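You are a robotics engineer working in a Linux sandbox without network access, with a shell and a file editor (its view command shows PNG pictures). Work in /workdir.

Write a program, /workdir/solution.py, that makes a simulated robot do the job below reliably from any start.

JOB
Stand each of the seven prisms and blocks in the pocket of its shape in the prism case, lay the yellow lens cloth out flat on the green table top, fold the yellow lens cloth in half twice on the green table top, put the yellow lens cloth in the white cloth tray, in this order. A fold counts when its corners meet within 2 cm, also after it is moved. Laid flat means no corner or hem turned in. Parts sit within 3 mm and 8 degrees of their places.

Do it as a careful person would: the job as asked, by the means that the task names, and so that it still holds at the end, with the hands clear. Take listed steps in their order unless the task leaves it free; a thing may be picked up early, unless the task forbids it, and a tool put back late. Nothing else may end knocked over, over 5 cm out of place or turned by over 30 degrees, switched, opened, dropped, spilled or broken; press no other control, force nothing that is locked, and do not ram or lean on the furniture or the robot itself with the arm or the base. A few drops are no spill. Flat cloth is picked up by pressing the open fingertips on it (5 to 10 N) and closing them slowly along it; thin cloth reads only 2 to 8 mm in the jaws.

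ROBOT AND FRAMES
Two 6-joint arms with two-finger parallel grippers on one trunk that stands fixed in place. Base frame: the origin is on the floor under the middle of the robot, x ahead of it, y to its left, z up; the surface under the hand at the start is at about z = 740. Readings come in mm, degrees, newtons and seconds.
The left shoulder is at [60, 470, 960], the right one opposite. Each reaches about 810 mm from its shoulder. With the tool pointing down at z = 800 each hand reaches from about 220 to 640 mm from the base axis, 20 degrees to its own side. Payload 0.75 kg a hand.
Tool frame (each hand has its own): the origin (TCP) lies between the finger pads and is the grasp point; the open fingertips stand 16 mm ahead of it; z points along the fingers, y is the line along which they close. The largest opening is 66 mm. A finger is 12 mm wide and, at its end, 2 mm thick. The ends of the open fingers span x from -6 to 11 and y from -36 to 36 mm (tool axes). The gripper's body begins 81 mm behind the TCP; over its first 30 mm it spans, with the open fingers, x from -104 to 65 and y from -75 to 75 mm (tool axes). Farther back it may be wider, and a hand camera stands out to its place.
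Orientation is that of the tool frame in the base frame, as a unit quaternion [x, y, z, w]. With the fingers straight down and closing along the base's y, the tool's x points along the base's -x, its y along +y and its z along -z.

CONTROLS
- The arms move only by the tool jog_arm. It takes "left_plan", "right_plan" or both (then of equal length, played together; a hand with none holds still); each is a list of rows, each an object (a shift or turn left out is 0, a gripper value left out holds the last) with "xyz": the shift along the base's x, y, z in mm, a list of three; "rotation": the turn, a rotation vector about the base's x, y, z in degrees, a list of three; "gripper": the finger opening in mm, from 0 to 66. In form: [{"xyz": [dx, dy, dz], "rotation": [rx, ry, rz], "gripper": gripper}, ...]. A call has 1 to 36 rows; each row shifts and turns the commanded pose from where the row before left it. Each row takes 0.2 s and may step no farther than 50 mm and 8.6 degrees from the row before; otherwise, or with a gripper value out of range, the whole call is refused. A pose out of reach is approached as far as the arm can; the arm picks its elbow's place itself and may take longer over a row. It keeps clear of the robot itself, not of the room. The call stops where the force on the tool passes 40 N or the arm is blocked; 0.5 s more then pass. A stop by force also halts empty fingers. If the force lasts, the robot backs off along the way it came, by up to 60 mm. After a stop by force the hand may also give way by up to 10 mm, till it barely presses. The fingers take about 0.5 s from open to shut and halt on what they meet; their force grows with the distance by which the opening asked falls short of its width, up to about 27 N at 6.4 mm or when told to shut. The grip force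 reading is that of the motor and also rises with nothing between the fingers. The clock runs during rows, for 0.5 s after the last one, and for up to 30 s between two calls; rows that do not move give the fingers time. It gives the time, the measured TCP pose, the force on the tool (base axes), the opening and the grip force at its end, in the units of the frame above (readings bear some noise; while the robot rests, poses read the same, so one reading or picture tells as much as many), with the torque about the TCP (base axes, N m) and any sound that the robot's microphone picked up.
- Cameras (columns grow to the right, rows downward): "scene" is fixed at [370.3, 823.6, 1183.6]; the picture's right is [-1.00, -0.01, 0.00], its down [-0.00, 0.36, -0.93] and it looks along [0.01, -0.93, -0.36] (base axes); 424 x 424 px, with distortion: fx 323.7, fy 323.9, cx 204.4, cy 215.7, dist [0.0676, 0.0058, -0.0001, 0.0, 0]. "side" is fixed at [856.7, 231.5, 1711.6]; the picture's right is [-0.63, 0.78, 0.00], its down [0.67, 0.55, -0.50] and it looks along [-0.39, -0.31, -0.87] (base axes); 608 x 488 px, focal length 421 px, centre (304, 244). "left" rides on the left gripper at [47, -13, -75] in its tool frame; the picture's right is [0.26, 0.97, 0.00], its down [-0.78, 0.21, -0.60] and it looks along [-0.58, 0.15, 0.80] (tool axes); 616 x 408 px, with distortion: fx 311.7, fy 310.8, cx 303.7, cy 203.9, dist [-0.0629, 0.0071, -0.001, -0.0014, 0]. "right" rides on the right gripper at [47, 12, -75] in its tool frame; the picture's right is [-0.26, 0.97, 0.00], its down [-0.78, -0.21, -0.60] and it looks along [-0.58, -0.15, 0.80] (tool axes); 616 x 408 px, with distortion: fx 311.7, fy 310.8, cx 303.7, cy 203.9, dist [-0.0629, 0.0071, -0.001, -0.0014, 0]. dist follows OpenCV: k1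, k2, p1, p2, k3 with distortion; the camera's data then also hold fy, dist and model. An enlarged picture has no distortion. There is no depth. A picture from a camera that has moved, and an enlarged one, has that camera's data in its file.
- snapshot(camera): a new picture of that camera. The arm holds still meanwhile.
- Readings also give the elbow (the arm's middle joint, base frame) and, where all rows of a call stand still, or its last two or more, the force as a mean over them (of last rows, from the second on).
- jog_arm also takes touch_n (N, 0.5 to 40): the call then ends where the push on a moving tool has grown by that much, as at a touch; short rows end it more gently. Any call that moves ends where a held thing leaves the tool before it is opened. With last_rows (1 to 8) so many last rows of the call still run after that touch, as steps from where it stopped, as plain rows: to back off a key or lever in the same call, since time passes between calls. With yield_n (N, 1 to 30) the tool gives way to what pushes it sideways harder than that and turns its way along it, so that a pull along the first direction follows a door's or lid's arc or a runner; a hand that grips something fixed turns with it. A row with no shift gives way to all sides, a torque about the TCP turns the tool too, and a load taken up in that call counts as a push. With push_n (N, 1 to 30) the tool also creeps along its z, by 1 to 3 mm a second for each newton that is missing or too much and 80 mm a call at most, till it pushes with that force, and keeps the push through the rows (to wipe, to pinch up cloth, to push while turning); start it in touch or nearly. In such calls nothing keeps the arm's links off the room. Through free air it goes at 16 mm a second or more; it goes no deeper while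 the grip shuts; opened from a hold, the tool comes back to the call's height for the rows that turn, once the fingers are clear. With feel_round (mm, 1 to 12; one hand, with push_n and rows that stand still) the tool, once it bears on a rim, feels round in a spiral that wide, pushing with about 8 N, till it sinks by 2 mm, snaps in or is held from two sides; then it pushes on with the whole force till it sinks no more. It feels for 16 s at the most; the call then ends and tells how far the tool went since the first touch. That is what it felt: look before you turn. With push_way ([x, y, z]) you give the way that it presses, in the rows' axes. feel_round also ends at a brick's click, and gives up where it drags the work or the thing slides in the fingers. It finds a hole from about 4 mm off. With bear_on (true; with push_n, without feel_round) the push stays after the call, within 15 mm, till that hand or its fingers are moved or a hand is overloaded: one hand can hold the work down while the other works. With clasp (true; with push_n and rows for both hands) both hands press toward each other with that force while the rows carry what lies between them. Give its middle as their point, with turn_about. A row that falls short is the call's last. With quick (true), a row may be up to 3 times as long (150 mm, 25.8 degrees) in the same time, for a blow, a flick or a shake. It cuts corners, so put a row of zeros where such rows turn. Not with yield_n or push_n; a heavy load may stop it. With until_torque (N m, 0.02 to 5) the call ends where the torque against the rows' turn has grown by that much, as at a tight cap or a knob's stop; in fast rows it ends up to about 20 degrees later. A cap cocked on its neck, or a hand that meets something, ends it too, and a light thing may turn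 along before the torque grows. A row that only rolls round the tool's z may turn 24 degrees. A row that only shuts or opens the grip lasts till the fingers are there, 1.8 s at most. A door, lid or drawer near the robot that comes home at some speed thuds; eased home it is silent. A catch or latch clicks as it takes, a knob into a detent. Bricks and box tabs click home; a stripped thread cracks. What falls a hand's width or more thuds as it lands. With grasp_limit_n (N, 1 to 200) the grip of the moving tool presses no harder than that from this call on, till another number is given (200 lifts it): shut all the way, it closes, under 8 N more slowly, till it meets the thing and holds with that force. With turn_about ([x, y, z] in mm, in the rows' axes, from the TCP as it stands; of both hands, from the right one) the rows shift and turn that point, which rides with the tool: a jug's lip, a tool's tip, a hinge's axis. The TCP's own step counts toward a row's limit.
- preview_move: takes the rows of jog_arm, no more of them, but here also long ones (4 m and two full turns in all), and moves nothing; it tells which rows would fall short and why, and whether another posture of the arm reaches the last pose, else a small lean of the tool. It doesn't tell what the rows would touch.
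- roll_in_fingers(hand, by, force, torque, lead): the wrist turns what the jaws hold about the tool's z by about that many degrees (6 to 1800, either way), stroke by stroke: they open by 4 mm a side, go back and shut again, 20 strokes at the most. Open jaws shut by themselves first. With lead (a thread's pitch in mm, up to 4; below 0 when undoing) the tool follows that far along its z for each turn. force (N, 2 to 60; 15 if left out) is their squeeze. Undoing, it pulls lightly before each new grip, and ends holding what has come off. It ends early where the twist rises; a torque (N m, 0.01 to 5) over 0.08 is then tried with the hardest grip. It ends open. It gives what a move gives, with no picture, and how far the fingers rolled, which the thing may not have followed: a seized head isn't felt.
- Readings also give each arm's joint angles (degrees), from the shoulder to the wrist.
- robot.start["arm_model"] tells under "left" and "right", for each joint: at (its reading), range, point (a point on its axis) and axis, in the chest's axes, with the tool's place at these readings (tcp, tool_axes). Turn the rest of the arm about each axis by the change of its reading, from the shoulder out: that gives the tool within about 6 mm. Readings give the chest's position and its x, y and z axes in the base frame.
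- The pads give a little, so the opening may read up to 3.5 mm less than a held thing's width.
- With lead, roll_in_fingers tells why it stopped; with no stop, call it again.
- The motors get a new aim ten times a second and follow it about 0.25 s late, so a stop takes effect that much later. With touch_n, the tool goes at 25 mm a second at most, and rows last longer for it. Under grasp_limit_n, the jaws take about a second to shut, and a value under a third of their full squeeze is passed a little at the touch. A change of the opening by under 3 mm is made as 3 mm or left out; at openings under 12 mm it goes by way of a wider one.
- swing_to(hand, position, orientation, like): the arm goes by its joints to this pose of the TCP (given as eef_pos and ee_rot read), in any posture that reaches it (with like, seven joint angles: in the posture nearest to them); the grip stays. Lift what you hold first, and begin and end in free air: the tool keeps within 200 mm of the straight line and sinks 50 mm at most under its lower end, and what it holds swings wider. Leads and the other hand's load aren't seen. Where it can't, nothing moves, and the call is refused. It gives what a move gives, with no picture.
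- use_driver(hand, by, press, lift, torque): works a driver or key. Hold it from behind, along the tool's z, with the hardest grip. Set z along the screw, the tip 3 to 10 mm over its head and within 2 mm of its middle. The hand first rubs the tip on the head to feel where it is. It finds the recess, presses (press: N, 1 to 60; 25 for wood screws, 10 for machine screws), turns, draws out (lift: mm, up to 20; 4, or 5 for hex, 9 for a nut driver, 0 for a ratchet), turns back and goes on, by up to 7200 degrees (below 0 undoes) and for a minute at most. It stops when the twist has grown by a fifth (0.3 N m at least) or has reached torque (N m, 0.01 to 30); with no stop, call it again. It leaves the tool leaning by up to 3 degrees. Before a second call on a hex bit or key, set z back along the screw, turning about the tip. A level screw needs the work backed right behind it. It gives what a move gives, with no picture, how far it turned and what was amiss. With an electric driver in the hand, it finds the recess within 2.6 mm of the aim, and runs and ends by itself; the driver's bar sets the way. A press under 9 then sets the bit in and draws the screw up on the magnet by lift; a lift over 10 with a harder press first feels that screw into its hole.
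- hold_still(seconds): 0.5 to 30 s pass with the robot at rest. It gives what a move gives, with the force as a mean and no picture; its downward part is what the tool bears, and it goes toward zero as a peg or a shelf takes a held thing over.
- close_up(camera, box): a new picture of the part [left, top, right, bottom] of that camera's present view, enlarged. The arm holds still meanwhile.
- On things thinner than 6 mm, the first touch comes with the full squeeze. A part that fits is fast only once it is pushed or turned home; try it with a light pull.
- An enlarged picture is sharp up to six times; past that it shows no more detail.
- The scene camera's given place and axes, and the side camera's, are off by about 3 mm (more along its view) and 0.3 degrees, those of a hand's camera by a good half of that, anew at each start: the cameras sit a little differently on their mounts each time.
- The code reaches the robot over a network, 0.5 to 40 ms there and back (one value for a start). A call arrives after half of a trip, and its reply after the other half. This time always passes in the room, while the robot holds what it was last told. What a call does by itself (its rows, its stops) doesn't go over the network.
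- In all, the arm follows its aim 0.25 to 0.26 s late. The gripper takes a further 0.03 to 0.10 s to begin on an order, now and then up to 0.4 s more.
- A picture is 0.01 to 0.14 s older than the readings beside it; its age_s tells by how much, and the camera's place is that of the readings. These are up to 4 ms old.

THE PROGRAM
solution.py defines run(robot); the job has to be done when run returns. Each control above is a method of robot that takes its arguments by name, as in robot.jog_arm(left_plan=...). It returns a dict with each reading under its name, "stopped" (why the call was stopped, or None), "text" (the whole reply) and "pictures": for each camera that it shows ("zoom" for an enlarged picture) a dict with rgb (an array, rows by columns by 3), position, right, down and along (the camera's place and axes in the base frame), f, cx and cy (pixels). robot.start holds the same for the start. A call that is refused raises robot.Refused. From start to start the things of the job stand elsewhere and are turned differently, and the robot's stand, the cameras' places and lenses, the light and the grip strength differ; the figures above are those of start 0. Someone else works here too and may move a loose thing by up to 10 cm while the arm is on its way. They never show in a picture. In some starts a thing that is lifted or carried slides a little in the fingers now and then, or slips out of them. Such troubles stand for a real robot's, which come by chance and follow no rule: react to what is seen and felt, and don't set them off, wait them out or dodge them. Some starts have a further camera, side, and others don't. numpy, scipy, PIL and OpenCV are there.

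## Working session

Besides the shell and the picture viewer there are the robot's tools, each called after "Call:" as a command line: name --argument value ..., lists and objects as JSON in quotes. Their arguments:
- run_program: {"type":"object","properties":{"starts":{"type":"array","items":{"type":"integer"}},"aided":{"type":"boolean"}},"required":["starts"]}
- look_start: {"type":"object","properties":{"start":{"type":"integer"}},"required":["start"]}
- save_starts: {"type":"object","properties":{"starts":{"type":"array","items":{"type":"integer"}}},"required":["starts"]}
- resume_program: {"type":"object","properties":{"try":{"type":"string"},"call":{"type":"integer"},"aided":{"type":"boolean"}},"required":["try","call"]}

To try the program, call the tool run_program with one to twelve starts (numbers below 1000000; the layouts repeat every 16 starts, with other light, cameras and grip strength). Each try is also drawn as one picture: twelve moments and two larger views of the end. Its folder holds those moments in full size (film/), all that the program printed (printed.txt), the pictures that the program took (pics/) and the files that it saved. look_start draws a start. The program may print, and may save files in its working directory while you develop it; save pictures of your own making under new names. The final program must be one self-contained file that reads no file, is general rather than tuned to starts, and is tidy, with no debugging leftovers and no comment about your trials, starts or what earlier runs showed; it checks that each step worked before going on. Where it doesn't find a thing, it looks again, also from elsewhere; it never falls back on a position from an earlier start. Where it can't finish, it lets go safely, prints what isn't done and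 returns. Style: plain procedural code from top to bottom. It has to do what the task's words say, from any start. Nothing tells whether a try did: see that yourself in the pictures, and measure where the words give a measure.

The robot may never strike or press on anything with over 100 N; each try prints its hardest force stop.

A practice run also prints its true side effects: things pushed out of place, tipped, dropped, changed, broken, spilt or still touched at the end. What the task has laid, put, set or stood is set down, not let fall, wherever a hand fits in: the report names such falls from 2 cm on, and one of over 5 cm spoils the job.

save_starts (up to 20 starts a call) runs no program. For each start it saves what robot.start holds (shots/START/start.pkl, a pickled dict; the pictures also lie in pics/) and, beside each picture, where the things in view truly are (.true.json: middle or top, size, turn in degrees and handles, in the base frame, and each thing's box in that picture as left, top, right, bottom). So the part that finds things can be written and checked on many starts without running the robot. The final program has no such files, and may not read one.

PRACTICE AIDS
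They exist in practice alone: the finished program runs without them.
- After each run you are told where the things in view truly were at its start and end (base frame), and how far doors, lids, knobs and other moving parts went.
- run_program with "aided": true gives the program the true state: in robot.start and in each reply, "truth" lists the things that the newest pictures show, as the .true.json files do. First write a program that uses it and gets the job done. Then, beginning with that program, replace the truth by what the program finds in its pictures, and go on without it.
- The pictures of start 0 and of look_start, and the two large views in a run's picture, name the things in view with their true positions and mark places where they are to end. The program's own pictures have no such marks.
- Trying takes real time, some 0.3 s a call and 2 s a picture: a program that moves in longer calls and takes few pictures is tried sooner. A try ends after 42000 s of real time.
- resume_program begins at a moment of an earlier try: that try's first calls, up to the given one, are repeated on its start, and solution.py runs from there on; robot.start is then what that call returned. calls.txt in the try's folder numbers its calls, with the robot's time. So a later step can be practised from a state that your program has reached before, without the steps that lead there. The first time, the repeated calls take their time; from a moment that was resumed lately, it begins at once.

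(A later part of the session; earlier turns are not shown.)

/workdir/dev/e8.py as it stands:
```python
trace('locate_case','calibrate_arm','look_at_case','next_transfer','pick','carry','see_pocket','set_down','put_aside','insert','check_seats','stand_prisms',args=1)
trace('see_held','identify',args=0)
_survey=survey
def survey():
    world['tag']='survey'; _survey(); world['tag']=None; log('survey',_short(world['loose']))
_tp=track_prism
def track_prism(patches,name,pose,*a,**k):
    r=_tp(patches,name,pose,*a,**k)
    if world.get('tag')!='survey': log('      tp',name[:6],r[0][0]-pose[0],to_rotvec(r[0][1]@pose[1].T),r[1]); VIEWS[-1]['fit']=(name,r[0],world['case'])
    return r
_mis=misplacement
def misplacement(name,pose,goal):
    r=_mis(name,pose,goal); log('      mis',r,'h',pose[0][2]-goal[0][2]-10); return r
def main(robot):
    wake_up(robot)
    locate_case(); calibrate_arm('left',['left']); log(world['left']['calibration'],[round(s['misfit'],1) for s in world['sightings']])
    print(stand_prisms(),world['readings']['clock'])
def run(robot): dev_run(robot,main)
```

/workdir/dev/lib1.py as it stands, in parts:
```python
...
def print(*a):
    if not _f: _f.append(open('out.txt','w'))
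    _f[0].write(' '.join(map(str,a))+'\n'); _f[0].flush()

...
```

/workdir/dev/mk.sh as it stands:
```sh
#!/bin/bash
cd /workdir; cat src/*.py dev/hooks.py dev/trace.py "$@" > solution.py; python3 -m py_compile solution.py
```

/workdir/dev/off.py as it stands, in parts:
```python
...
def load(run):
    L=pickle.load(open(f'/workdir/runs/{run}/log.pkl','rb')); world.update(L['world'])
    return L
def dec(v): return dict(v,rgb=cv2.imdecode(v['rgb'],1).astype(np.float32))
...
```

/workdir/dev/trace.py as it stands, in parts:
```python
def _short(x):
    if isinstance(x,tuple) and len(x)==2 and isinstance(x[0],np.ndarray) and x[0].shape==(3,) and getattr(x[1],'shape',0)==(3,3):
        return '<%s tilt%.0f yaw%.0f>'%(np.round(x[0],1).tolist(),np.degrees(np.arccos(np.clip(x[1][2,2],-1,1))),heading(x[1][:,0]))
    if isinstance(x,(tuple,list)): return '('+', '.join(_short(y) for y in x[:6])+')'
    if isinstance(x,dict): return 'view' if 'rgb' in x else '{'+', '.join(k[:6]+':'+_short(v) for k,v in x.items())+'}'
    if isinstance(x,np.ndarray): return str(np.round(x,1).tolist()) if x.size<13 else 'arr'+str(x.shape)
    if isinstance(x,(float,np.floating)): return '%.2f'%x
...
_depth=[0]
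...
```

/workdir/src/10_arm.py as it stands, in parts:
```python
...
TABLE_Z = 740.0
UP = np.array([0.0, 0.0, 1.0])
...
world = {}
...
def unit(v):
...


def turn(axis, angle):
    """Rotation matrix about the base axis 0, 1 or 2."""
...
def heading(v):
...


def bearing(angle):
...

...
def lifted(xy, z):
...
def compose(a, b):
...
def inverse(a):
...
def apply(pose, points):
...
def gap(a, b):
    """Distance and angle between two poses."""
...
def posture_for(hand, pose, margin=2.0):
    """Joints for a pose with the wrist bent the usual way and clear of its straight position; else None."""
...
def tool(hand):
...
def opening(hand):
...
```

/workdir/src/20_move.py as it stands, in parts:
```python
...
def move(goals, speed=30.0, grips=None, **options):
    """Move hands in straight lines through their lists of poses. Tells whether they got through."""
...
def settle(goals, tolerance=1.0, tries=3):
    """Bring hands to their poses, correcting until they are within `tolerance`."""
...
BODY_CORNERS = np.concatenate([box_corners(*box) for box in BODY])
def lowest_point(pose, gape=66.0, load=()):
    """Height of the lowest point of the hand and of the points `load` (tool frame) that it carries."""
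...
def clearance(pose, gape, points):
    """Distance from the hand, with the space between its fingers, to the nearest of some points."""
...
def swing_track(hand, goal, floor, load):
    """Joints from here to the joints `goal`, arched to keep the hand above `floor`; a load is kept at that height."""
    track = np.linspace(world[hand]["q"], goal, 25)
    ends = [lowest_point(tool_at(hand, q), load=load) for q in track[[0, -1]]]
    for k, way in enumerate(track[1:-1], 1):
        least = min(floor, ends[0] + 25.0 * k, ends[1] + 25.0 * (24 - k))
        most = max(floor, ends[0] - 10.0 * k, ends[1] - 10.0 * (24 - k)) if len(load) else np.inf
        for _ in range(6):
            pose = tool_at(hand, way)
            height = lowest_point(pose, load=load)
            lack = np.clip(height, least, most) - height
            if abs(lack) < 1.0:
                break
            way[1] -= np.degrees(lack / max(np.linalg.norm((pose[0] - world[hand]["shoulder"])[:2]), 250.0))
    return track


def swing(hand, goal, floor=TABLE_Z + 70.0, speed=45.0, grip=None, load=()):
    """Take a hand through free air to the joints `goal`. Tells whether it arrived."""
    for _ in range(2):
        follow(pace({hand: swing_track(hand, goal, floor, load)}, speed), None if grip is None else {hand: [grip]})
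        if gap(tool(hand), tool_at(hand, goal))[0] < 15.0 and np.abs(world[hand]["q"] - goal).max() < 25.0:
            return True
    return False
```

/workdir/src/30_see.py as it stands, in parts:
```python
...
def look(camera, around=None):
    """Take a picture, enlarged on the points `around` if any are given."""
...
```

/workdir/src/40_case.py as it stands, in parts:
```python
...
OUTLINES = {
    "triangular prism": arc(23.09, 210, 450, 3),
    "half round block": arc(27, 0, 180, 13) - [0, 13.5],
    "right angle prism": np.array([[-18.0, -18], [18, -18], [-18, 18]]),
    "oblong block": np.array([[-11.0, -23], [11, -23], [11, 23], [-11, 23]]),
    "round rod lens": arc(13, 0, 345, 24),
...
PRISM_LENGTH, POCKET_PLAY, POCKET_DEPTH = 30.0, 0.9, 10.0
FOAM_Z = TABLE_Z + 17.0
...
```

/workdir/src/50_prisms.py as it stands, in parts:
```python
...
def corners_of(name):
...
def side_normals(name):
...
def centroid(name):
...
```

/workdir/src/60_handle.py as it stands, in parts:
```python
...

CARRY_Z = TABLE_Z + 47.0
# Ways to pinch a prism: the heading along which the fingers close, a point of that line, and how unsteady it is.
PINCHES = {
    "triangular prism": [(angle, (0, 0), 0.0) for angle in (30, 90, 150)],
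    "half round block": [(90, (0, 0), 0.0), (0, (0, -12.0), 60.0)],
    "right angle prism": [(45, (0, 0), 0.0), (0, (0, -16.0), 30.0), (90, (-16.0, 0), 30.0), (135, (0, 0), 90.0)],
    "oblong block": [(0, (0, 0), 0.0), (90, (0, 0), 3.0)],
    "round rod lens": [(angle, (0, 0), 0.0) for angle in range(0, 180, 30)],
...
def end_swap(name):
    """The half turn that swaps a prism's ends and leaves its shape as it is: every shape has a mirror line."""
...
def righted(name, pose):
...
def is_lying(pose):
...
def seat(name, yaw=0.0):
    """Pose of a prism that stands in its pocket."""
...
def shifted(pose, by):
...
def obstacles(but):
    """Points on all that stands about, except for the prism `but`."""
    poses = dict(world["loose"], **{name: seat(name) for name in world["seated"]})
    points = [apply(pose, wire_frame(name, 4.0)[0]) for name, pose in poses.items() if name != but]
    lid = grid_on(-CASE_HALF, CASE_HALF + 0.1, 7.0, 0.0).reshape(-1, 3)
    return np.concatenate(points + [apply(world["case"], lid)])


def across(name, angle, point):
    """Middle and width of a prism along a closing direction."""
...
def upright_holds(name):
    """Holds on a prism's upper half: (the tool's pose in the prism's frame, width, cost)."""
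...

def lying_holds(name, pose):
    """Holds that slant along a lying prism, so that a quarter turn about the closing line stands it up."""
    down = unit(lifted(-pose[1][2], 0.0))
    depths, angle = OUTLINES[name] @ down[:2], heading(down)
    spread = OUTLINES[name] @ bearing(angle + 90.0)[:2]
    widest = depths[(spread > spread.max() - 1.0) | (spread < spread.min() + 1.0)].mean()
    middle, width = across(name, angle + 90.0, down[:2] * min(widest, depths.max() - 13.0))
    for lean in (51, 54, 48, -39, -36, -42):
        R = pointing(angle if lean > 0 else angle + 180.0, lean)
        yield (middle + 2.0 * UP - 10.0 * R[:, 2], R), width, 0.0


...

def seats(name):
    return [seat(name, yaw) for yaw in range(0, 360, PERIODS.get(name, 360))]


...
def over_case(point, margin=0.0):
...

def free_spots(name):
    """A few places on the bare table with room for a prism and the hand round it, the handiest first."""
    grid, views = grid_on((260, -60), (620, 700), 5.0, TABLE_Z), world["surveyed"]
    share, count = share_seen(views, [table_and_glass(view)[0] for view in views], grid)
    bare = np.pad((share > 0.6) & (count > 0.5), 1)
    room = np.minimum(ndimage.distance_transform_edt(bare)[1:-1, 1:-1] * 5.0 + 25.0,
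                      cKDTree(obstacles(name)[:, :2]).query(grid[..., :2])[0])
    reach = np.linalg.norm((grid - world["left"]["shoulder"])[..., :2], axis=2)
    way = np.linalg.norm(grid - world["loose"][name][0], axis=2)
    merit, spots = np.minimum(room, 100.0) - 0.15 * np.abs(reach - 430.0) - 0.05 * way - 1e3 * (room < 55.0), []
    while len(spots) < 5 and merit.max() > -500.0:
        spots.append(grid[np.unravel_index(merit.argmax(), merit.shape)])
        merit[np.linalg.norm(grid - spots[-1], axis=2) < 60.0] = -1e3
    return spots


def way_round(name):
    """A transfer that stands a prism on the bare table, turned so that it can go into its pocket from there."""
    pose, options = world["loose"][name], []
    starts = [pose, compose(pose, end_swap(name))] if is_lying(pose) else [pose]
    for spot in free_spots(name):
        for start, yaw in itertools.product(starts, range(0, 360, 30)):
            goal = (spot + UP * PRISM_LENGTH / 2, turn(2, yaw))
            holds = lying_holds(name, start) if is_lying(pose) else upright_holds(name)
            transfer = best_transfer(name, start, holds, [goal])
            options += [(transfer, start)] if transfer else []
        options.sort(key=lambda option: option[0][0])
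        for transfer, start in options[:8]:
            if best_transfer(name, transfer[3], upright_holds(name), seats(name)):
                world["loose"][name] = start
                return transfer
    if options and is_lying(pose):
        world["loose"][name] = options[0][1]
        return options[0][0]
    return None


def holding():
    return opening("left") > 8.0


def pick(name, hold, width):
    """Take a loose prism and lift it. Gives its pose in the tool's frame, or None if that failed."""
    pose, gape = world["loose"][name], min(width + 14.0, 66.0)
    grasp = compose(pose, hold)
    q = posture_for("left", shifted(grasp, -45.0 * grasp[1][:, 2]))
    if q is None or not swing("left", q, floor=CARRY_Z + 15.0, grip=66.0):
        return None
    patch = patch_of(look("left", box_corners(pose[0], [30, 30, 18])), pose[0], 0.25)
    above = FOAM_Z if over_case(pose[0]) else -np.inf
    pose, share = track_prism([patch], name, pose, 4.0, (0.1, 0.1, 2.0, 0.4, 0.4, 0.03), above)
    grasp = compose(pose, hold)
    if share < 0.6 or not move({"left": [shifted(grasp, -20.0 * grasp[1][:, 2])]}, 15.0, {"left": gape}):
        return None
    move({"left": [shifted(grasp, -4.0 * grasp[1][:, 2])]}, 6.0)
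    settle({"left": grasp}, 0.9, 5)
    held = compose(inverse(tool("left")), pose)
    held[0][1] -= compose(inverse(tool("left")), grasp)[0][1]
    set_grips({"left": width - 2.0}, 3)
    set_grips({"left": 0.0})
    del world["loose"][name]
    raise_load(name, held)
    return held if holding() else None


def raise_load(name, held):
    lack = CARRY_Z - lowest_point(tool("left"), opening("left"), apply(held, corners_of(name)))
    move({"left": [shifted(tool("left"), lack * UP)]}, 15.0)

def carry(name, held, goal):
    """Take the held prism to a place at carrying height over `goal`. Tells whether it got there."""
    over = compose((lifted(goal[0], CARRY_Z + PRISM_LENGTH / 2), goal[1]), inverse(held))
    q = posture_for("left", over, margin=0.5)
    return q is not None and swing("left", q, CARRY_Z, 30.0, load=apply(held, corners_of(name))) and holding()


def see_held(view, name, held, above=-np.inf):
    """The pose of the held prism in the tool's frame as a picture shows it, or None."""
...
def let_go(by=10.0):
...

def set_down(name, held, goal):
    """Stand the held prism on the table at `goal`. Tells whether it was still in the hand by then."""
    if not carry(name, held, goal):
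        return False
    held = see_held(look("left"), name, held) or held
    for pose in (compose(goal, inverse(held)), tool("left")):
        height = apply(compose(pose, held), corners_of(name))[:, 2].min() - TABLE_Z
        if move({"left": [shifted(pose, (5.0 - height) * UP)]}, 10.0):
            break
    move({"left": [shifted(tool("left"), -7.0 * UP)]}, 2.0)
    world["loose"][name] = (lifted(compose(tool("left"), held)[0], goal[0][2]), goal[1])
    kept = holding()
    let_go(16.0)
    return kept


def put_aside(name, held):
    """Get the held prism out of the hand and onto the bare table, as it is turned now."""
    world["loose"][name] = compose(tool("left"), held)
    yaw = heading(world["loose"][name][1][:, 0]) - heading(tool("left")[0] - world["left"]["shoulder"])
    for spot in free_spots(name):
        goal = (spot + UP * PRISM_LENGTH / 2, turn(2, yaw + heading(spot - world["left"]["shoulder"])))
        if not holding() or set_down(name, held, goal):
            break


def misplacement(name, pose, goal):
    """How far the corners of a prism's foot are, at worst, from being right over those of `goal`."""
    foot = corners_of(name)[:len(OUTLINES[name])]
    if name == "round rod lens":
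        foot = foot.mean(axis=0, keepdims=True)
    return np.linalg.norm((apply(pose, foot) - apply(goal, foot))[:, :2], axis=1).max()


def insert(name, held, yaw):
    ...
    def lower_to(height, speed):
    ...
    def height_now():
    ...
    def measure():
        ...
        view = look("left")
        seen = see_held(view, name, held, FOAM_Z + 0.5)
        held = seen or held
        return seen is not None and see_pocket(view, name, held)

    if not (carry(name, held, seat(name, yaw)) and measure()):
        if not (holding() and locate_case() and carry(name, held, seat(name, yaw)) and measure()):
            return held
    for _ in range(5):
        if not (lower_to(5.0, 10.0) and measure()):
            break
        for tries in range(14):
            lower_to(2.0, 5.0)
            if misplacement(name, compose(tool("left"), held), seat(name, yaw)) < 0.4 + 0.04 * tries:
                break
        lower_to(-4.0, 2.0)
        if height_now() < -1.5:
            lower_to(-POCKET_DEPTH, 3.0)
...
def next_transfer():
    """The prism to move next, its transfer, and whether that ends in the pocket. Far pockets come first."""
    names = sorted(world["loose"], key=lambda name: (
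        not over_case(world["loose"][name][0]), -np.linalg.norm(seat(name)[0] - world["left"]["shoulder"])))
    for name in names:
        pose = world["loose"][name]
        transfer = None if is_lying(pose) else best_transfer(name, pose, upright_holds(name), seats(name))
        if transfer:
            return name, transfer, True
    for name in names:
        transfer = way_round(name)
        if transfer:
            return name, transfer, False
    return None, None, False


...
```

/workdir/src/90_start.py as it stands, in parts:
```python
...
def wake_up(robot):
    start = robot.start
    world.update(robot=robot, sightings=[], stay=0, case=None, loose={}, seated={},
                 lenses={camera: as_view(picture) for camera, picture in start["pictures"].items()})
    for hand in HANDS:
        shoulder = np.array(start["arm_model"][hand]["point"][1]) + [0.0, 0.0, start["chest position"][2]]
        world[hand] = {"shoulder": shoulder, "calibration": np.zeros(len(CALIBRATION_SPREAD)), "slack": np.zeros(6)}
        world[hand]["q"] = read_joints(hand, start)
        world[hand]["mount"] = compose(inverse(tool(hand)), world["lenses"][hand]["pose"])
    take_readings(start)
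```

```bash
cd /workdir && head -4 runs/016_start14/out.txt; cut -c1-170 runs/016_start14/out.txt | sed -n '5,40p'
```

```text
[1 0s] SHORT left hand would fall short row 15, 16, 17, 18, 19, 20, 21, 22, 23, 24, 25, 26, 27, 28, 29, 30, 31 (row 15: the arm would meet the robot's body; short by 4.0 mm and 0.0 degrees; 
[1 0s] ['stopped', 'text', 'left hand would fall short', 'pictures']
[1 0s] 100 0 740 left hand would fall short: row 15, 16, 17, 18, 19, 20, 21, 22, 23, 24, 25, 26, 27, 28, 29, 30, 31 (row 15: the arm would meet the robot's body; short by 4.0 mm and 0.0 degrees; no clear posture reaches the last pose from here)
[2 0s] SHORT left hand would fall short row 19, 20, 21, 22, 23, 24, 25, 26, 27, 28, 29, 30, 31 (row 19: the arm would meet the robot's body; short by 7.0 mm and 0.0 degrees; no clear posture
[2 0s] 100 0 770 left hand would fall short: row 19, 20, 21, 22, 23, 24, 25, 26, 27, 28, 29, 30, 31 (row 19: the arm would meet the robot's body; short by 7.0 mm and 0.0 
[3 0s] SHORT left hand would fall short row 20, 21, 22, 23, 24, 25, 26, 27, 28, 29, 30, 31 (row 20: the arm would meet the robot's body; short by 6.0 mm and 0.0 degrees; 
[3 0s] 100 0 800 left hand would fall short: row 20, 21, 22, 23, 24, 25, 26, 27, 28, 29, 30, 31 (row 20: the arm would meet the robot's body; short by 6.0 mm and 0.0 degr
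[4 0s] 100 0 850 every row is in reach
[5 0s] 100 0 900 every row is in reach
[6 0s] 100 0 950 every row is in reach
[7 0s] SHORT left hand would fall short row 14, 15, 16, 17, 18, 19, 20, 21, 22, 23, 24, 25, 26, 27, 28, 29, 30, 31 (row 14: the arm would meet the robot's body; short by 
[7 0s] 100 90 740 left hand would fall short: row 14, 15, 16, 17, 18, 19, 20, 21, 22, 23, 24, 25, 26, 27, 28, 29, 30, 31 (row 14: the arm would meet the robot's body; sho
[8 0s] SHORT left hand would fall short row 16, 17, 18, 19, 20, 21, 22, 23, 24, 25, 26, 27, 28, 29, 30, 31 (row 16: the arm would meet the robot's body; short by 8.0 mm a
[8 0s] 100 90 770 left hand would fall short: row 16, 17, 18, 19, 20, 21, 22, 23, 24, 25, 26, 27, 28, 29, 30, 31 (row 16: the arm would meet the robot's body; short by 8.
[9 0s] SHORT left hand would fall short row 17, 18, 19, 20, 21, 22, 23, 24, 25, 26, 27, 28, 29, 30, 31 (row 17: the arm would meet the robot's body; short by 11.0 mm and 
[9 0s] 100 90 800 left hand would fall short: row 17, 18, 19, 20, 21, 22, 23, 24, 25, 26, 27, 28, 29, 30, 31 (row 17: the arm would meet the robot's body; short by 11.0 m
[10 0s] SHORT left hand would fall short row 31 (row 31: joint 6 at its end (1 is at the shoulder); short by 12.0 mm and 1.0 degrees; no clear posture reaches the last po
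[10 0s] 100 90 850 left hand would fall short: row 31 (row 31: joint 6 at its end (1 is at the shoulder); short by 12.0 mm and 1.0 degrees; no clear posture reaches the l
[11 0s] SHORT left hand would fall short row 31 (row 31: joint 6 at its end (1 is at the shoulder); short by 12.0 mm and 1.0 degrees; no clear posture reaches the last po
[11 0s] 100 90 900 left hand would fall short: row 31 (row 31: joint 6 at its end (1 is at the shoulder); short by 12.0 mm and 1.0 degrees; no clear posture reaches the l
[12 0s] SHORT left hand would fall short row 31 (row 31: joint 6 at its end (1 is at the shoulder); short by 12.0 mm and 1.0 degrees; no clear posture reaches the last po
[12 0s] 100 90 950 left hand would fall short: row 31 (row 31: joint 6 at its end (1 is at the shoulder); short by 12.0 mm and 1.0 degrees; no clear posture reaches the l
[13 0s] SHORT left hand would fall short row 15, 16, 17, 18, 19, 20, 21, 22, 23, 24, 25, 26, 27, 28, 29, 30, 31 (row 15: the arm would meet the robot's body; short by 13.
[13 0s] 100 -90 740 left hand would fall short: row 15, 16, 17, 18, 19, 20, 21, 22, 23, 24, 25, 26, 27, 28, 29, 30, 31 (row 15: the arm would meet the robot's body; short
[14 0s] SHORT left hand would fall short row 16, 17, 18, 19, 20, 21, 22, 23, 24, 25, 26, 27, 28, 29, 30, 31 (row 16: the arm would meet the robot's body; short by 7.0 mm 
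[14 0s] 100 -90 770 left hand would fall short: row 16, 17, 18, 19, 20, 21, 22, 23, 24, 25, 26, 27, 28, 29, 30, 31 (row 16: the arm would meet the robot's body; short by 
[15 0s] SHORT left hand would fall short row 17, 18, 19, 20, 21, 22, 23, 24, 25, 26, 27, 28, 29, 30, 31 (row 17: the arm would meet the robot's body; short by 10.0 mm and
[15 0s] 100 -90 800 left hand would fall short: row 17, 18, 19, 20, 21, 22, 23, 24, 25, 26, 27, 28, 29, 30, 31 (row 17: the arm would meet the robot's body; short by 10.0
[16 0s] 100 -90 850 every row is in reach
[17 0s] 100 -90 900 every row is in reach
[18 0s] 100 -90 950 every row is in reach
[19 0s] SHORT left hand would fall short row 15, 16, 17, 18, 19, 20, 21, 22, 23, 24, 25, 26, 27, 28, 29, 30, 31 (row 15: the arm would meet the robot's body; short by 4.0
[19 0s] 300 0 740 left hand would fall short: row 15, 16, 17, 18, 19, 20, 21, 22, 23, 24, 25, 26, 27, 28, 29, 30, 31 (row 15: the arm would meet the robot's body; short b
[20 0s] SHORT left hand would fall short row 19, 20, 21, 22, 23, 24, 25, 26, 27, 28, 29, 30, 31 (row 19: the arm would meet the robot's body; short by 7.0 mm and 0.0 degr
[20 0s] 300 0 770 left hand would fall short: row 19, 20, 21, 22, 23, 24, 25, 26, 27, 28, 29, 30, 31 (row 19: the arm would meet the robot's body; short by 7.0 mm and 0.0
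[21 0s] SHORT left hand would fall short row 20, 21, 22, 23, 24, 25, 26, 27, 28, 29, 30, 31 (row 20: the arm would meet the robot's body; short by 5.0 mm and 0.0 degrees;
[21 0s] 300 0 800 left hand would fall short: row 20, 21, 22, 23, 24, 25, 26, 27, 28, 29, 30, 31 (row 20: the arm would meet the robot's body; short by 5.0 mm and 0.0 deg
[22 0s] 300 0 850 every row is in reach
[23 0s] 300 0 900 every row is in reach
[24 0s] 300 0 950 every row is in reach
```

```bash
cd /workdir && python3 - <<'E'
s=open('src/60_handle.py').read()
def cut(s,a,b,new):
    i=s.index(a); j=s.index(b,i); return s[:i]+new+s[j:]
s=cut(s,'def lying_holds','def seats(','''def any_holds(name, pose):
    """Holds on a prism that lies or leans. The slanting ones let a quarter turn about the closing line stand it up."""
    down, floor = -pose[1][2], apply(pose, corners_of(name))[:, 2].min()
    lines = [(bearing(angle), *across(name, angle, point), unsteady) for angle, point, unsteady in PINCHES[name]]
    lines = [line for line in lines if abs(line[0] @ down) < 0.4] + [(UP, centroid(name), PRISM_LENGTH, 0.0)]
    if is_lying(pose):
        angle = heading(down)
        depths, spread = OUTLINES[name] @ bearing(angle)[:2], OUTLINES[name] @ bearing(angle + 90.0)[:2]
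        widest = depths[(spread > spread.max() - 1.0) | (spread < spread.min() + 1.0)].mean()
        point = bearing(angle)[:2] * min(widest, depths.max() - 13.0)
        lines.append((bearing(angle + 90.0), *across(name, angle + 90.0, point), 15.0))
    for (axis, middle, width, unsteady), side, lean in itertools.product(
            lines, (1, -1), (0, 20, -20, 35, -36, -39, -42, 48, 51, 54)):
        ahead = unit(down - (down @ axis) * axis)
        R = np.c_[np.cross(side * axis, ahead), side * axis, ahead] @ turn(1, -lean)
        hold = (middle - 10.0 * R[:, 2], R)
        lack = max(0.0, max(floor, FOAM_Z * over_case(pose[0])) + 2.5 - lowest_point(compose(pose, hold), width))
        if lack < 8.0 and abs(axis @ down) < 0.55:
            yield shifted(hold, -lack * down), width, unsteady + 3.0 * lack + 0.1 * abs(lean)


def strain(pose, gape, points, retreat):
    """How awkward a pose of the tool is, or None if it or the way back from it is out of reach or cramped."""
    q, back = posture_for("left", pose), posture_for("left", shifted(pose, retreat))
    if q is None or back is None or np.abs(q - back).max() > 50.0 or lowest_point(pose, gape) < TABLE_Z - 1.5:
        return None
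    points = points[np.abs(points - pose[0]).max(axis=1) < 170.0]
    room = min(clearance(way, gape, points[points[:, 2] > FOAM_Z + 1.0]) for way in (pose, shifted(pose, retreat / 2)))
    if room < 3.0 or clearance(pose, gape, points) < 1.5 or apply(pose, BODY_CORNERS)[:, 2].min() < TABLE_Z + 15.0:
        return None
    bent = max(0.0, 50.0 - q[2]) + max(0.0, 35.0 - q[4]) + 0.1 * abs(q[3]) + 0.03 * abs(q[5])
    return 3.0 * max(0.0, 10.0 - room) + bent


def best_transfer(name, pose, holds, goals):
    """The best way to take a prism from `pose` to one of the poses `goals`: (cost, hold, width, goal), or None."""
    points, best = obstacles(name), None
    for hold, width, cost in sorted(holds, key=lambda option: option[2]):
        if best and cost > best[0]:
            break
        grasp = compose(pose, hold)
        cost += 60.0 * sum(np.all(np.less(gap(grasp, missed), (12.0, 25.0))) for missed in world["missed"])
        taking = strain(grasp, min(width + 14.0, 66.0), points, -45.0 * grasp[1][:, 2])
        for goal in goals if taking is not None else []:
            leaving = strain(compose(goal, hold), width + 8.0, points, 40.0 * UP)
            if leaving is not None and (best is None or cost + taking + leaving < best[0]):
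                best = (cost + taking + leaving, hold, width, goal)
    return best


''')
s=s.replace('''    return np.concatenate(points + [apply(world["case"], lid)])''','''    return np.concatenate(points + [apply(world["case"], lid), PLATFORM])''')
s=cut(s,'def way_round','def holding','''def rests_at(name, spot, upright):
    """Poses in which a prism rests on the table at a spot: on either end, or else on its broad sides."""
    if upright:
        ways = [np.eye(3), end_swap(name)[1]]
    else:
        sides = np.linalg.norm(np.roll(OUTLINES[name], -1, axis=0) - OUTLINES[name], axis=1)
        downs = side_normals(name)[(sides > 21.9) | (sides.max() < 21.9)]
        ways = [np.array([UP, np.cross(UP, down), -down]) for down in downs[::max(1, len(downs) // 8)]]
    return [(spot - UP * (corners_of(name) @ way[2]).min(), turn(2, yaw) @ way)
            for way in ways for yaw in range(0, 360, 30)]


def way_round(name, pose, spots, may_lie=True):
    """A transfer to the bare table from which a prism can go into its pocket, or at least be stood up; or None."""
    holds, fallback = list(any_holds(name, pose) if pose[1][2, 2] < 0.9 else upright_holds(name)), None
    holds = [hold for hold in holds if best_transfer(name, pose, [hold], [pose])]
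    for upright, spot in itertools.product((True, False) if may_lie else (True,), spots):
        if fallback and not upright:
            break
        transfers = [best_transfer(name, pose, holds, [goal]) for goal in rests_at(name, spot, upright)]
        for transfer in sorted(filter(None, transfers), key=lambda option: option[0])[:8]:
            goal = righted(name, transfer[3])
            if not may_lie or (best_transfer(name, goal, upright_holds(name), seats(name)) if upright
                               else way_round(name, goal, spots[:2], False)):
                return transfer
            fallback = fallback or (transfer if upright else None)
    return fallback


''')
s=s.replace('''    settle({"left": grasp}, 0.9, 5)
''','''    settle({"left": grasp}, 0.9, 5)
    world["missed"].append(grasp)
    if gap(tool("left"), grasp)[0] > 5.0:
        move({"left": [shifted(tool("left"), -45.0 * grasp[1][:, 2])]}, 15.0)
        return None
''')
s=s.replace('''    over = compose((lifted(goal[0], CARRY_Z + PRISM_LENGTH / 2), goal[1]), inverse(held))
''','''    over = compose(shifted(goal, (CARRY_Z - apply(goal, corners_of(name))[:, 2].min()) * UP), inverse(held))
''')
s=cut(s,'def set_down','def misplacement','''def set_down(name, held, goal):
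    """Set the held prism on the table at `goal`. Tells whether it was still in the hand by then."""
    if not carry(name, held, goal):
        return False
    held = see_held(look("left"), name, held) or held
    for pose in (compose(goal, inverse(held)), tool("left")):
        height = apply(compose(pose, held), corners_of(name))[:, 2].min() - TABLE_Z
        if move({"left": [shifted(pose, (5.0 - height) * UP)]}, 10.0):
            break
    move({"left": [shifted(tool("left"), -7.0 * UP)]}, 2.0)
    world["loose"][name] = righted(name, (lifted(compose(tool("left"), held)[0], goal[0][2]), goal[1]))
    kept = holding()
    let_go(16.0)
    return kept


def put_aside(name, held):
    """Get the held prism out of the hand: onto the bare table or, failing that, straight down."""
    points = obstacles(name)
    for upright, spot in itertools.product((True, False), free_spots(name, tool("left")[0])):
        costs = [(strain(compose(goal, inverse(held)), opening("left") + 10.0, points, 40.0 * UP), goal)
                 for goal in rests_at(name, spot, upright)]
        costs = [(cost + 0.2 * gap(goal, compose(tool("left"), held))[1], goal) for cost, goal in costs if cost is not None]
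        if not holding() or costs and set_down(name, held, min(costs, key=lambda option: option[0])[1]):
            return
    floor = FOAM_Z if over_case(tool("left")[0], 15.0) else TABLE_Z
    move({"left": [shifted(tool("left"), (floor - apply(compose(tool("left"), held), corners_of(name))[:, 2].min()) * UP)]}, 5.0)
    let_go(16.0)


''')
s=s.replace('def free_spots(name):','def free_spots(name, near):').replace('grid - world["loose"][name][0]','grid - near')
s=s.replace('transfer = way_round(name)','transfer = way_round(name, world["loose"][name], free_spots(name, world["loose"][name][0]))')
s=cut(s,'    for _ in range(5):\n        if not (lower_to(5.0','    raise_load(name, held)\n    return held\n\n\ndef check','''    for _ in range(6):
        if not (lower_to(5.0, 10.0) and measure() or lower_to(25.0, 10.0) and measure() and lower_to(5.0, 10.0)):
            break
        for tries in range(14):
            lower_to(2.0, 5.0)
            if misplacement(name, compose(tool("left"), held), seat(name, yaw)) < 0.4 + 0.04 * tries:
                break
        lower_to(-5.0, 2.0)
        if height_now() < -2.2:
            lower_to(-POCKET_DEPTH, 3.0)
            lower_to(-POCKET_DEPTH - 4.0, 2.0)
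            held = see_held(look("left"), name, held, FOAM_Z + 0.5) or held
            if height_now() < 2.5 - POCKET_DEPTH and holding():
                let_go()
                return None
''')
s=s.replace('''def carry(name''','''def carry(name''')
s=s.replace('''    raise_load(name, held)
    return held if holding() else None
''','''    raise_load(name, held)
    if not holding():
        return None
    world["missed"].pop()
    return held
''')
s=s.replace('''CARRY_Z = TABLE_Z + 47.0
''','''CARRY_Z = TABLE_Z + 47.0
# The face of the robot's own platform, with the margin that the arms keep from it.
PLATFORM = np.array([[183.0, y, z] for y in range(-800, 800, 12) for z in range(836, 745, -15)])
''')
open('src/60_handle.py','w').write(s)
s=open('src/90_start.py').read().replace('seated={}','seated={}, missed=[]')
open('src/90_start.py','w').write(s)
E
cat > dev/t10.py <<'E'
exec(open('/workdir/dev/off.py').read())
L=load(sys.argv[1]); world['seated']={}; world['missed']=[]
vs=[dec(v) for v in L['views'] if v['tag']=='survey'][:5]
world['surveyed']=vs; world['loose']={}
for name in OUTLINES:
  for down in ([-90] if name!='right angle prism' else [-90,45]):
    for yaw,x in ((0,400),(80,250)):
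        d=bearing(down); R=turn(2,yaw)@np.array([UP,np.cross(UP,d),-d])
        p=np.array([x,130,0.]); p[2]=TABLE_Z-(R@corners_of(name).T)[2].min()
        t=time.time(); r=way_round(name,(p,R),free_spots(name,p))
        print(name,yaw,r and (round(r[0]),round(np.degrees(np.arcsin(-(R@r[1][1])[2,0]))),round(r[2]),r[3][0],r[3][1][2]),round(time.time()-t,1))
E
python3 dev/t10.py 012_start1; dev/mk.sh dev/e8.py
```

```text
triangular prism 0 (34, 48, 40, array([360., 160., 755.]), array([-0.,  0., -1.])) 0.7
triangular prism 80 (5, 0, 30, array([330.  , 135.  , 751.54]), array([0., 1., 0.])) 2.5
half round block 0 (34, 48, 54, array([360., 160., 755.]), array([-0.,  0., -1.])) 0.7
half round block 80 (5, 0, 30, array([330. , 135. , 753.5]), array([0., 1., 0.])) 2.1
right angle prism 0 (34, 48, 36, array([360., 160., 755.]), array([-0.,  0., -1.])) 0.7
right angle prism 80 (5, -20, 30, array([330., 135., 758.]), array([0., 1., 0.])) 2.7
right angle prism 0 (35, 48, 51, array([360., 160., 755.]), array([-0.,  0., -1.])) 0.7
right angle prism 80 (5, 0, 30, array([330., 135., 740.]), array([-0.71, -0.71,  0.  ])) 2.1
oblong block 0 (19, 48, 22, array([360., 160., 755.]), array([-0.,  0., -1.])) 1.1
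oblong block 80 (2, 0, 22, array([330., 135., 763.]), array([0., 1., 0.])) 3.4
round rod lens 0 (19, 48, 26, array([360., 160., 755.]), array([-0.,  0., -1.])) 1.1
round rod lens 80 (5, -20, 30, array([330.  , 135.  , 752.89]), array([-0.13,  0.99,  0.  ])) 4.3
splitter cube 0 (19, 48, 25, array([360., 160., 755.]), array([-0.,  0., -1.])) 0.9
splitter cube 80 (5, 0, 30, array([330. , 135. , 752.5]), array([0., 1., 0.])) 3.1
trapezoid prism 0 (34, 48, 52, array([360., 160., 755.]), array([-0.,  0., -1.])) 0.6
trapezoid prism 80 (5, 0, 30, array([330., 135., 750.]), array([0., 1., 0.])) 1.8
```

```bash
cd /workdir && python3 - <<'E'
s=open('src/60_handle.py').read()
s=s.replace('''        sides = np.linalg.norm(np.roll(OUTLINES[name], -1, axis=0) - OUTLINES[name], axis=1)
        downs = side_normals(name)[(sides > 21.9) | (sides.max() < 21.9)]
''','''        ends = np.array([OUTLINES[name], np.roll(OUTLINES[name], -1, axis=0)]) - centroid(name)[:2]
        footing = np.abs((ends * unit(ends[1] - ends[0])).sum(axis=2)).min(axis=0)
        downs = side_normals(name)[footing > 0.5 * footing.max()]
''')
open('src/60_handle.py','w').write(s)
E
python3 - <<'E'
exec(open('/workdir/dev/off.py').read())
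for n in OUTLINES: print(n,len(rests_at(n,np.zeros(3),False))//12)
E
cat > dev/sum.sh <<'E'
#!/bin/bash
# sum.sh NNN : short summary of prism logs
for d in /workdir/runs/$1_*; do echo "== $d"; grep -E '\] +(insert|pick|survey|check_|set_down|put_aside|stand_|STOPPED|Trace)' $d/out.txt | awk '{ $1=""; print }' | sed -E 's/ -> <[^>]*>/ ->held/; s/ open ([0-9.]+) .*/ \1/; s/:<[^>]*>//g; s/ (prism|block|lens|cube)\)/)/' | tr '\n' ';' | sed -E 's/ [0-9]+s\] pick \(([a-z ]+)\) ->held [0-9.]+; ([0-9]+)s\] insert \([a-z ]+\) -> None [0-9.]+/ \1 OK@\2/g' | cut -c1-${2:-900}; echo; done
E
chmod +x dev/sum.sh; dev/mk.sh dev/e8.py
```

```text
triangular prism 3
half round block 1
right angle prism 1
oblong block 2
round rod lens 8
splitter cube 4
trapezoid prism 1
```

Call:
run_program --starts '[14,15,16,19]'

```text
start 14: the program ran to its end; ended at 1263 s after 850 calls; force stops 4, the hardest at 40 N; side effects: optics sixty is still touched; picture: runs/017_start14/film.png
truly, at the start (base frame, mm): prism case middle [533.0, 256.0, 749.0], turned -65.0 degrees; triangular prism middle [250.0, 103.0, 749.0], turned 161.0 degrees; half round block middle [281.0, 357.0, 761.0], turned -74.0 degrees; right angle prism middle [346.0, 351.0, 761.0], turned -27.0 degrees; oblong block middle [253.0, 245.0, 761.0], turned -10.0 degrees; round rod lens middle [319.0, 104.0, 755.0], turned -153.0 degrees; splitter cube middle [361.0, 260.0, 758.0], turned -177.0 degrees; trapezoid prism middle [332.0, 203.0, 761.0], turned 172.0 degrees; yellow lens cloth middle [538.0, -396.0, 760.0], its own corners [[531.0, -311.0, 741.0], [566.0, -400.0, 744.0], [564.0, -526.0, 741.0], [509.0, -399.0, 760.0]], 19% lying open; green table top top [585.0, 200.0, 740.0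], turned -90.0 degrees; white cloth tray inside top [339.0, -387.0, 743.0], turned -101.0 degrees; black pad middle [285.0, 250.0, 743.0], turned -90.0 degrees; white cloth tray middle [339.0, -387.0, 752.0], turned -101.0 degrees
truly, at the end (base frame, mm): prism case middle [535.0, 255.0, 749.0], turned -65.0 degrees; triangular prism middle [342.0, 41.0, 749.0], turned 166.0 degrees; half round block middle [568.0, 275.0, 762.0], turned -65.0 degrees; right angle prism middle [604.0, 193.0, 762.0], turned -66.0 degrees; oblong block middle [463.0, 325.0, 762.0], turned 115.0 degrees; round rod lens middle [488.0, 277.0, 762.0], turned -120.0 degrees; splitter cube middle [512.0, 225.0, 762.0], turned 115.0 degrees; trapezoid prism middle [541.0, 163.0, 762.0], turned -65.0 degrees; yellow lens cloth middle [538.0, -396.0, 760.0], its own corners [[531.0, -311.0, 741.0], [566.0, -400.0, 744.0], [564.0, -526.0, 741.0], [509.0, -399.0, 760.0]], 19% lying open; green table top top [585.0, 200.0, 740.0], turned -90.0 degrees; white cloth tray inside top [339.0, -387.0, 743.0], turned -101.0 degrees; black pad middle [285.0, 250.0, 743.0], turned -90.0 degrees; white cloth tray middle [339.0, -387.0, 752.0], turned -101.0 degrees
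False 1262.7

start 15: the program ran to its end; ended at 398 s after 293 calls; force stops 0; side effects: none; picture: runs/017_start15/film.png
truly, at the start (base frame, mm): prism case middle [567.0, 135.0, 749.0], turned 54.0 degrees; triangular prism middle [310.0, 92.0, 761.0], turned -5.0 degrees; half round block middle [298.0, 269.0, 761.0], turned -97.0 degrees; right angle prism middle [362.0, 280.0, 761.0], turned -79.0 degrees; oblong block middle [292.0, 347.0, 751.0], turned -97.0 degrees; round rod lens middle [388.0, 43.0, 753.0], turned 1.0 degrees; splitter cube middle [412.0, 233.0, 752.0], turned 103.0 degrees; trapezoid prism middle [358.0, 161.0, 761.0], turned -101.0 degrees; yellow lens cloth middle [588.0, -404.0, 755.0], its own corners [[531.0, -339.0, 741.0], [600.0, -397.0, 741.0], [668.0, -513.0, 741.0], [558.0, -409.0, 772.0]], 20% lying open; green table top top [635.0, 150.0, 740.0], turned -90.0 degrees; white cloth tray inside top [393.0, -432.0, 743.0], turned -97.0 degrees; black pad middle [328.0, 195.0, 743.0], turned -89.0 degrees; white cloth tray middle [393.0, -432.0, 752.0], turned -97.0 degrees
truly, at the end (base frame, mm): prism case middle [573.0, 131.0, 749.0], turned 54.0 degrees; triangular prism middle [501.0, 80.0, 762.0], turned -66.0 degrees; half round block middle [540.0, 148.0, 762.0], turned 54.0 degrees; right angle prism middle [596.0, 222.0, 762.0], turned 55.0 degrees; oblong block middle [548.0, 33.0, 762.0], turned 54.0 degrees; round rod lens middle [578.0, 78.0, 762.0], turned -161.0 degrees; splitter cube middle [611.0, 124.0, 762.0], turned 52.0 degrees; trapezoid prism middle [651.0, 179.0, 762.0], turned 54.0 degrees; yellow lens cloth middle [588.0, -404.0, 755.0], its own corners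 [[531.0, -339.0, 741.0], [600.0, -397.0, 741.0], [668.0, -513.0, 741.0], [558.0, -409.0, 772.0]], 20% lying open; green table top top [635.0, 150.0, 740.0], turned -90.0 degrees; white cloth tray inside top [393.0, -432.0, 743.0], turned -97.0 degrees; black pad middle [328.0, 195.0, 743.0], turned -89.0 degrees; white cloth tray middle [393.0, -432.0, 752.0], turned -97.0 degrees
True 397.7

start 16: the program ran to its end; ended at 365 s after 300 calls; force stops 0; side effects: none; picture: runs/017_start16/film.png
truly, at the start (base frame, mm): prism case middle [592.0, 110.0, 749.0], turned -123.0 degrees; triangular prism middle [319.0, 67.0, 759.0], turned 80.0 degrees; half round block middle [307.0, 275.0, 761.0], turned -98.0 degrees; right angle prism middle [370.0, 285.0, 761.0], turned -80.0 degrees; oblong block middle [303.0, 195.0, 761.0], turned -10.0 degrees; round rod lens middle [398.0, 50.0, 753.0], turned 7.0 degrees; splitter cube middle [365.0, 228.0, 761.0], turned -70.0 degrees; trapezoid prism middle [421.0, 179.0, 755.0], turned -93.0 degrees; yellow lens cloth middle [595.0, -417.0, 765.0], its own corners [[605.0, -320.0, 741.0], [604.0, -425.0, 740.0], [601.0, -554.0, 741.0], [546.0, -415.0, 761.0]], 20% lying open; green table top top [635.0, 150.0, 740.0], turned -90.0 degrees; white cloth tray inside top [376.0, -453.0, 743.0], turned -86.0 degrees; white cloth tray middle [376.0, -453.0, 752.0], turned -86.0 degrees; black pad middle [335.0, 200.0, 743.0], turned -90.0 degrees
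truly, at the end (base frame, mm): prism case middle [594.0, 107.0, 749.0], turned -124.0 degrees; triangular prism middle [674.0, 158.0, 762.0], turned -124.0 degrees; half round block middle [629.0, 89.0, 762.0], turned -125.0 degrees; right angle prism middle [578.0, 15.0, 762.0], turned -124.0 degrees; oblong block middle [617.0, 205.0, 762.0], turned -123.0 degrees; round rod lens middle [589.0, 158.0, 762.0], turned 41.0 degrees; splitter cube middle [557.0, 110.0, 762.0], turned 146.0 degrees; trapezoid prism middle [520.0, 54.0, 762.0], turned -124.0 degrees; yellow lens cloth middle [595.0, -417.0, 765.0], its own corners [[605.0, -320.0, 741.0], [604.0, -425.0, 740.0], [601.0, -554.0, 741.0], [546.0, -415.0, 761.0]], 20% lying open; green table top top [635.0, 150.0, 740.0], turned -90.0 degrees; white cloth tray inside top [376.0, -453.0, 743.0], turned -86.0 degrees; black pad middle [335.0, 200.0, 743.0], turned -90.0 degrees; white cloth tray middle [376.0, -453.0, 752.0], turned -86.0 degrees
True 364.7

start 19: the program ran to its end; ended at 326 s after 272 calls; force stops 0; side effects: none; picture: runs/017_start19/film.png
truly, at the start (base frame, mm): prism case middle [592.0, 361.0, 749.0], turned 171.0 degrees; triangular prism middle [308.0, 332.0, 761.0], turned -164.0 degrees; half round block middle [306.0, 475.0, 761.0], turned -98.0 degrees; right angle prism middle [383.0, 513.0, 761.0], turned -52.0 degrees; oblong block middle [303.0, 395.0, 761.0], turned -10.0 degrees; round rod lens middle [385.0, 339.0, 761.0], turned 2.0 degrees; splitter cube middle [365.0, 428.0, 761.0], turned -70.0 degrees; trapezoid prism middle [410.0, 398.0, 757.0], turned -96.0 degrees; yellow lens cloth middle [576.0, -270.0, 758.0], its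 own corners [[520.0, -188.0, 741.0], [578.0, -225.0, 741.0], [643.0, -383.0, 741.0], [527.0, -318.0, 741.0]], 24% lying open; green table top top [635.0, 350.0, 740.0], turned -90.0 degrees; white cloth tray inside top [384.0, -163.0, 743.0], turned -104.0 degrees; black pad middle [335.0, 400.0, 743.0], turned -90.0 degrees; white cloth tray middle [384.0, -163.0, 752.0], turned -104.0 degrees
truly, at the end (base frame, mm): prism case middle [590.0, 360.0, 749.0], turned 171.0 degrees; triangular prism middle [679.0, 318.0, 762.0], turned -69.0 degrees; half round block middle [590.0, 322.0, 762.0], turned 172.0 degrees; right angle prism middle [500.0, 337.0, 762.0], turned 172.0 degrees; oblong block middle [688.0, 382.0, 762.0], turned -9.0 degrees; round rod lens middle [635.0, 388.0, 762.0], turned 18.0 degrees; splitter cube middle [579.0, 397.0, 762.0], turned -99.0 degrees; trapezoid prism middle [512.0, 407.0, 762.0], turned 171.0 degrees; yellow lens cloth middle [576.0, -270.0, 758.0], its own corners [[520.0, -188.0, 741.0], [578.0, -225.0, 741.0], [643.0, -383.0, 741.0], [527.0, -318.0, 741.0]], 24% lying open; green table top top [635.0, 350.0, 740.0], turned -90.0 degrees; white cloth tray inside top [384.0, -163.0, 743.0], turned -104.0 degrees; white cloth tray middle [384.0, -163.0, 752.0], turned -104.0 degrees; black pad middle [333.0, 400.0, 743.0], turned -90.0 degrees
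True 325.9
```

```bash
cd /workdir && dev/sum.sh 017
```

```text
== /workdir/runs/017_start14
 60s] survey {oblong, half r, round , right , trapez, splitt, triang}; right angle OK@91; trapezoid OK@128; half round OK@158; splitter OK@184; round rod OK@211; oblong OK@243; 255s] STOPPED jog_arm stopped in row 5 (left hand): the held thing left the tool; the commanded pose is now the measured one; 257s] pick (triangular) -> None 0.0; 285s] survey {triang}; 298s] STOPPED jog_arm stopped in row 5 (left hand): the held thing left the tool; the commanded pose is now the measured one; 299s] pick (triangular) -> None 0.0; 324s] survey {triang}; 338s] STOPPED jog_arm stopped in row 5 (left hand): the held thing left the tool; the commanded pose is now the measured one; 340s] pick (triangular) -> None 0.0; 368s] survey {triang}; 378s] STOPPED jog_arm stopped in row 1 (left hand): the force on the tool passed its limit at 40 N (the readings are from after the stop); the commanded pose is now 

== /workdir/runs/017_start15
 68s] survey {half r, oblong, round , right , trapez, splitt, triang}; trapezoid OK@101; right angle OK@139; triangular OK@182; half round OK@208; 222s] pick (oblong) ->held 44.8; 234s] set_down (oblong) -> True 60.8; oblong OK@271; 286s] pick (splitter) ->held 24.0; 298s] set_down (splitter) -> True 40.0; splitter OK@331; 344s] pick (round rod) ->held 24.8; 356s] set_down (round rod) -> True 41.2; round rod OK@389; 398s] check_seats () -> None 65.6; 398s] stand_prisms () -> True 65.6;

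== /workdir/runs/017_start16
 61s] survey {half r, oblong, round , splitt, right , trapez, triang}; right angle OK@122; half round OK@146; triangular OK@191; trapezoid OK@222; oblong OK@260; splitter OK@300; 315s] pick (round rod) ->held 24.6; 326s] set_down (round rod) -> True 40.5; round rod OK@356; 365s] check_seats () -> None 65.5; 365s] stand_prisms () -> True 65.5;

== /workdir/runs/017_start19
 49s] survey {oblong, half r, trapez, splitt, round , triang, right }; triangular OK@83; round rod OK@116; half round OK@145; splitter OK@176; right angle OK@215; trapezoid OK@248; 260s] pick (oblong) ->held 44.8; 269s] set_down (oblong) -> True 61.0; oblong OK@318; 326s] check_seats () -> None 65.9; 326s] stand_prisms () -> True 65.9;
```

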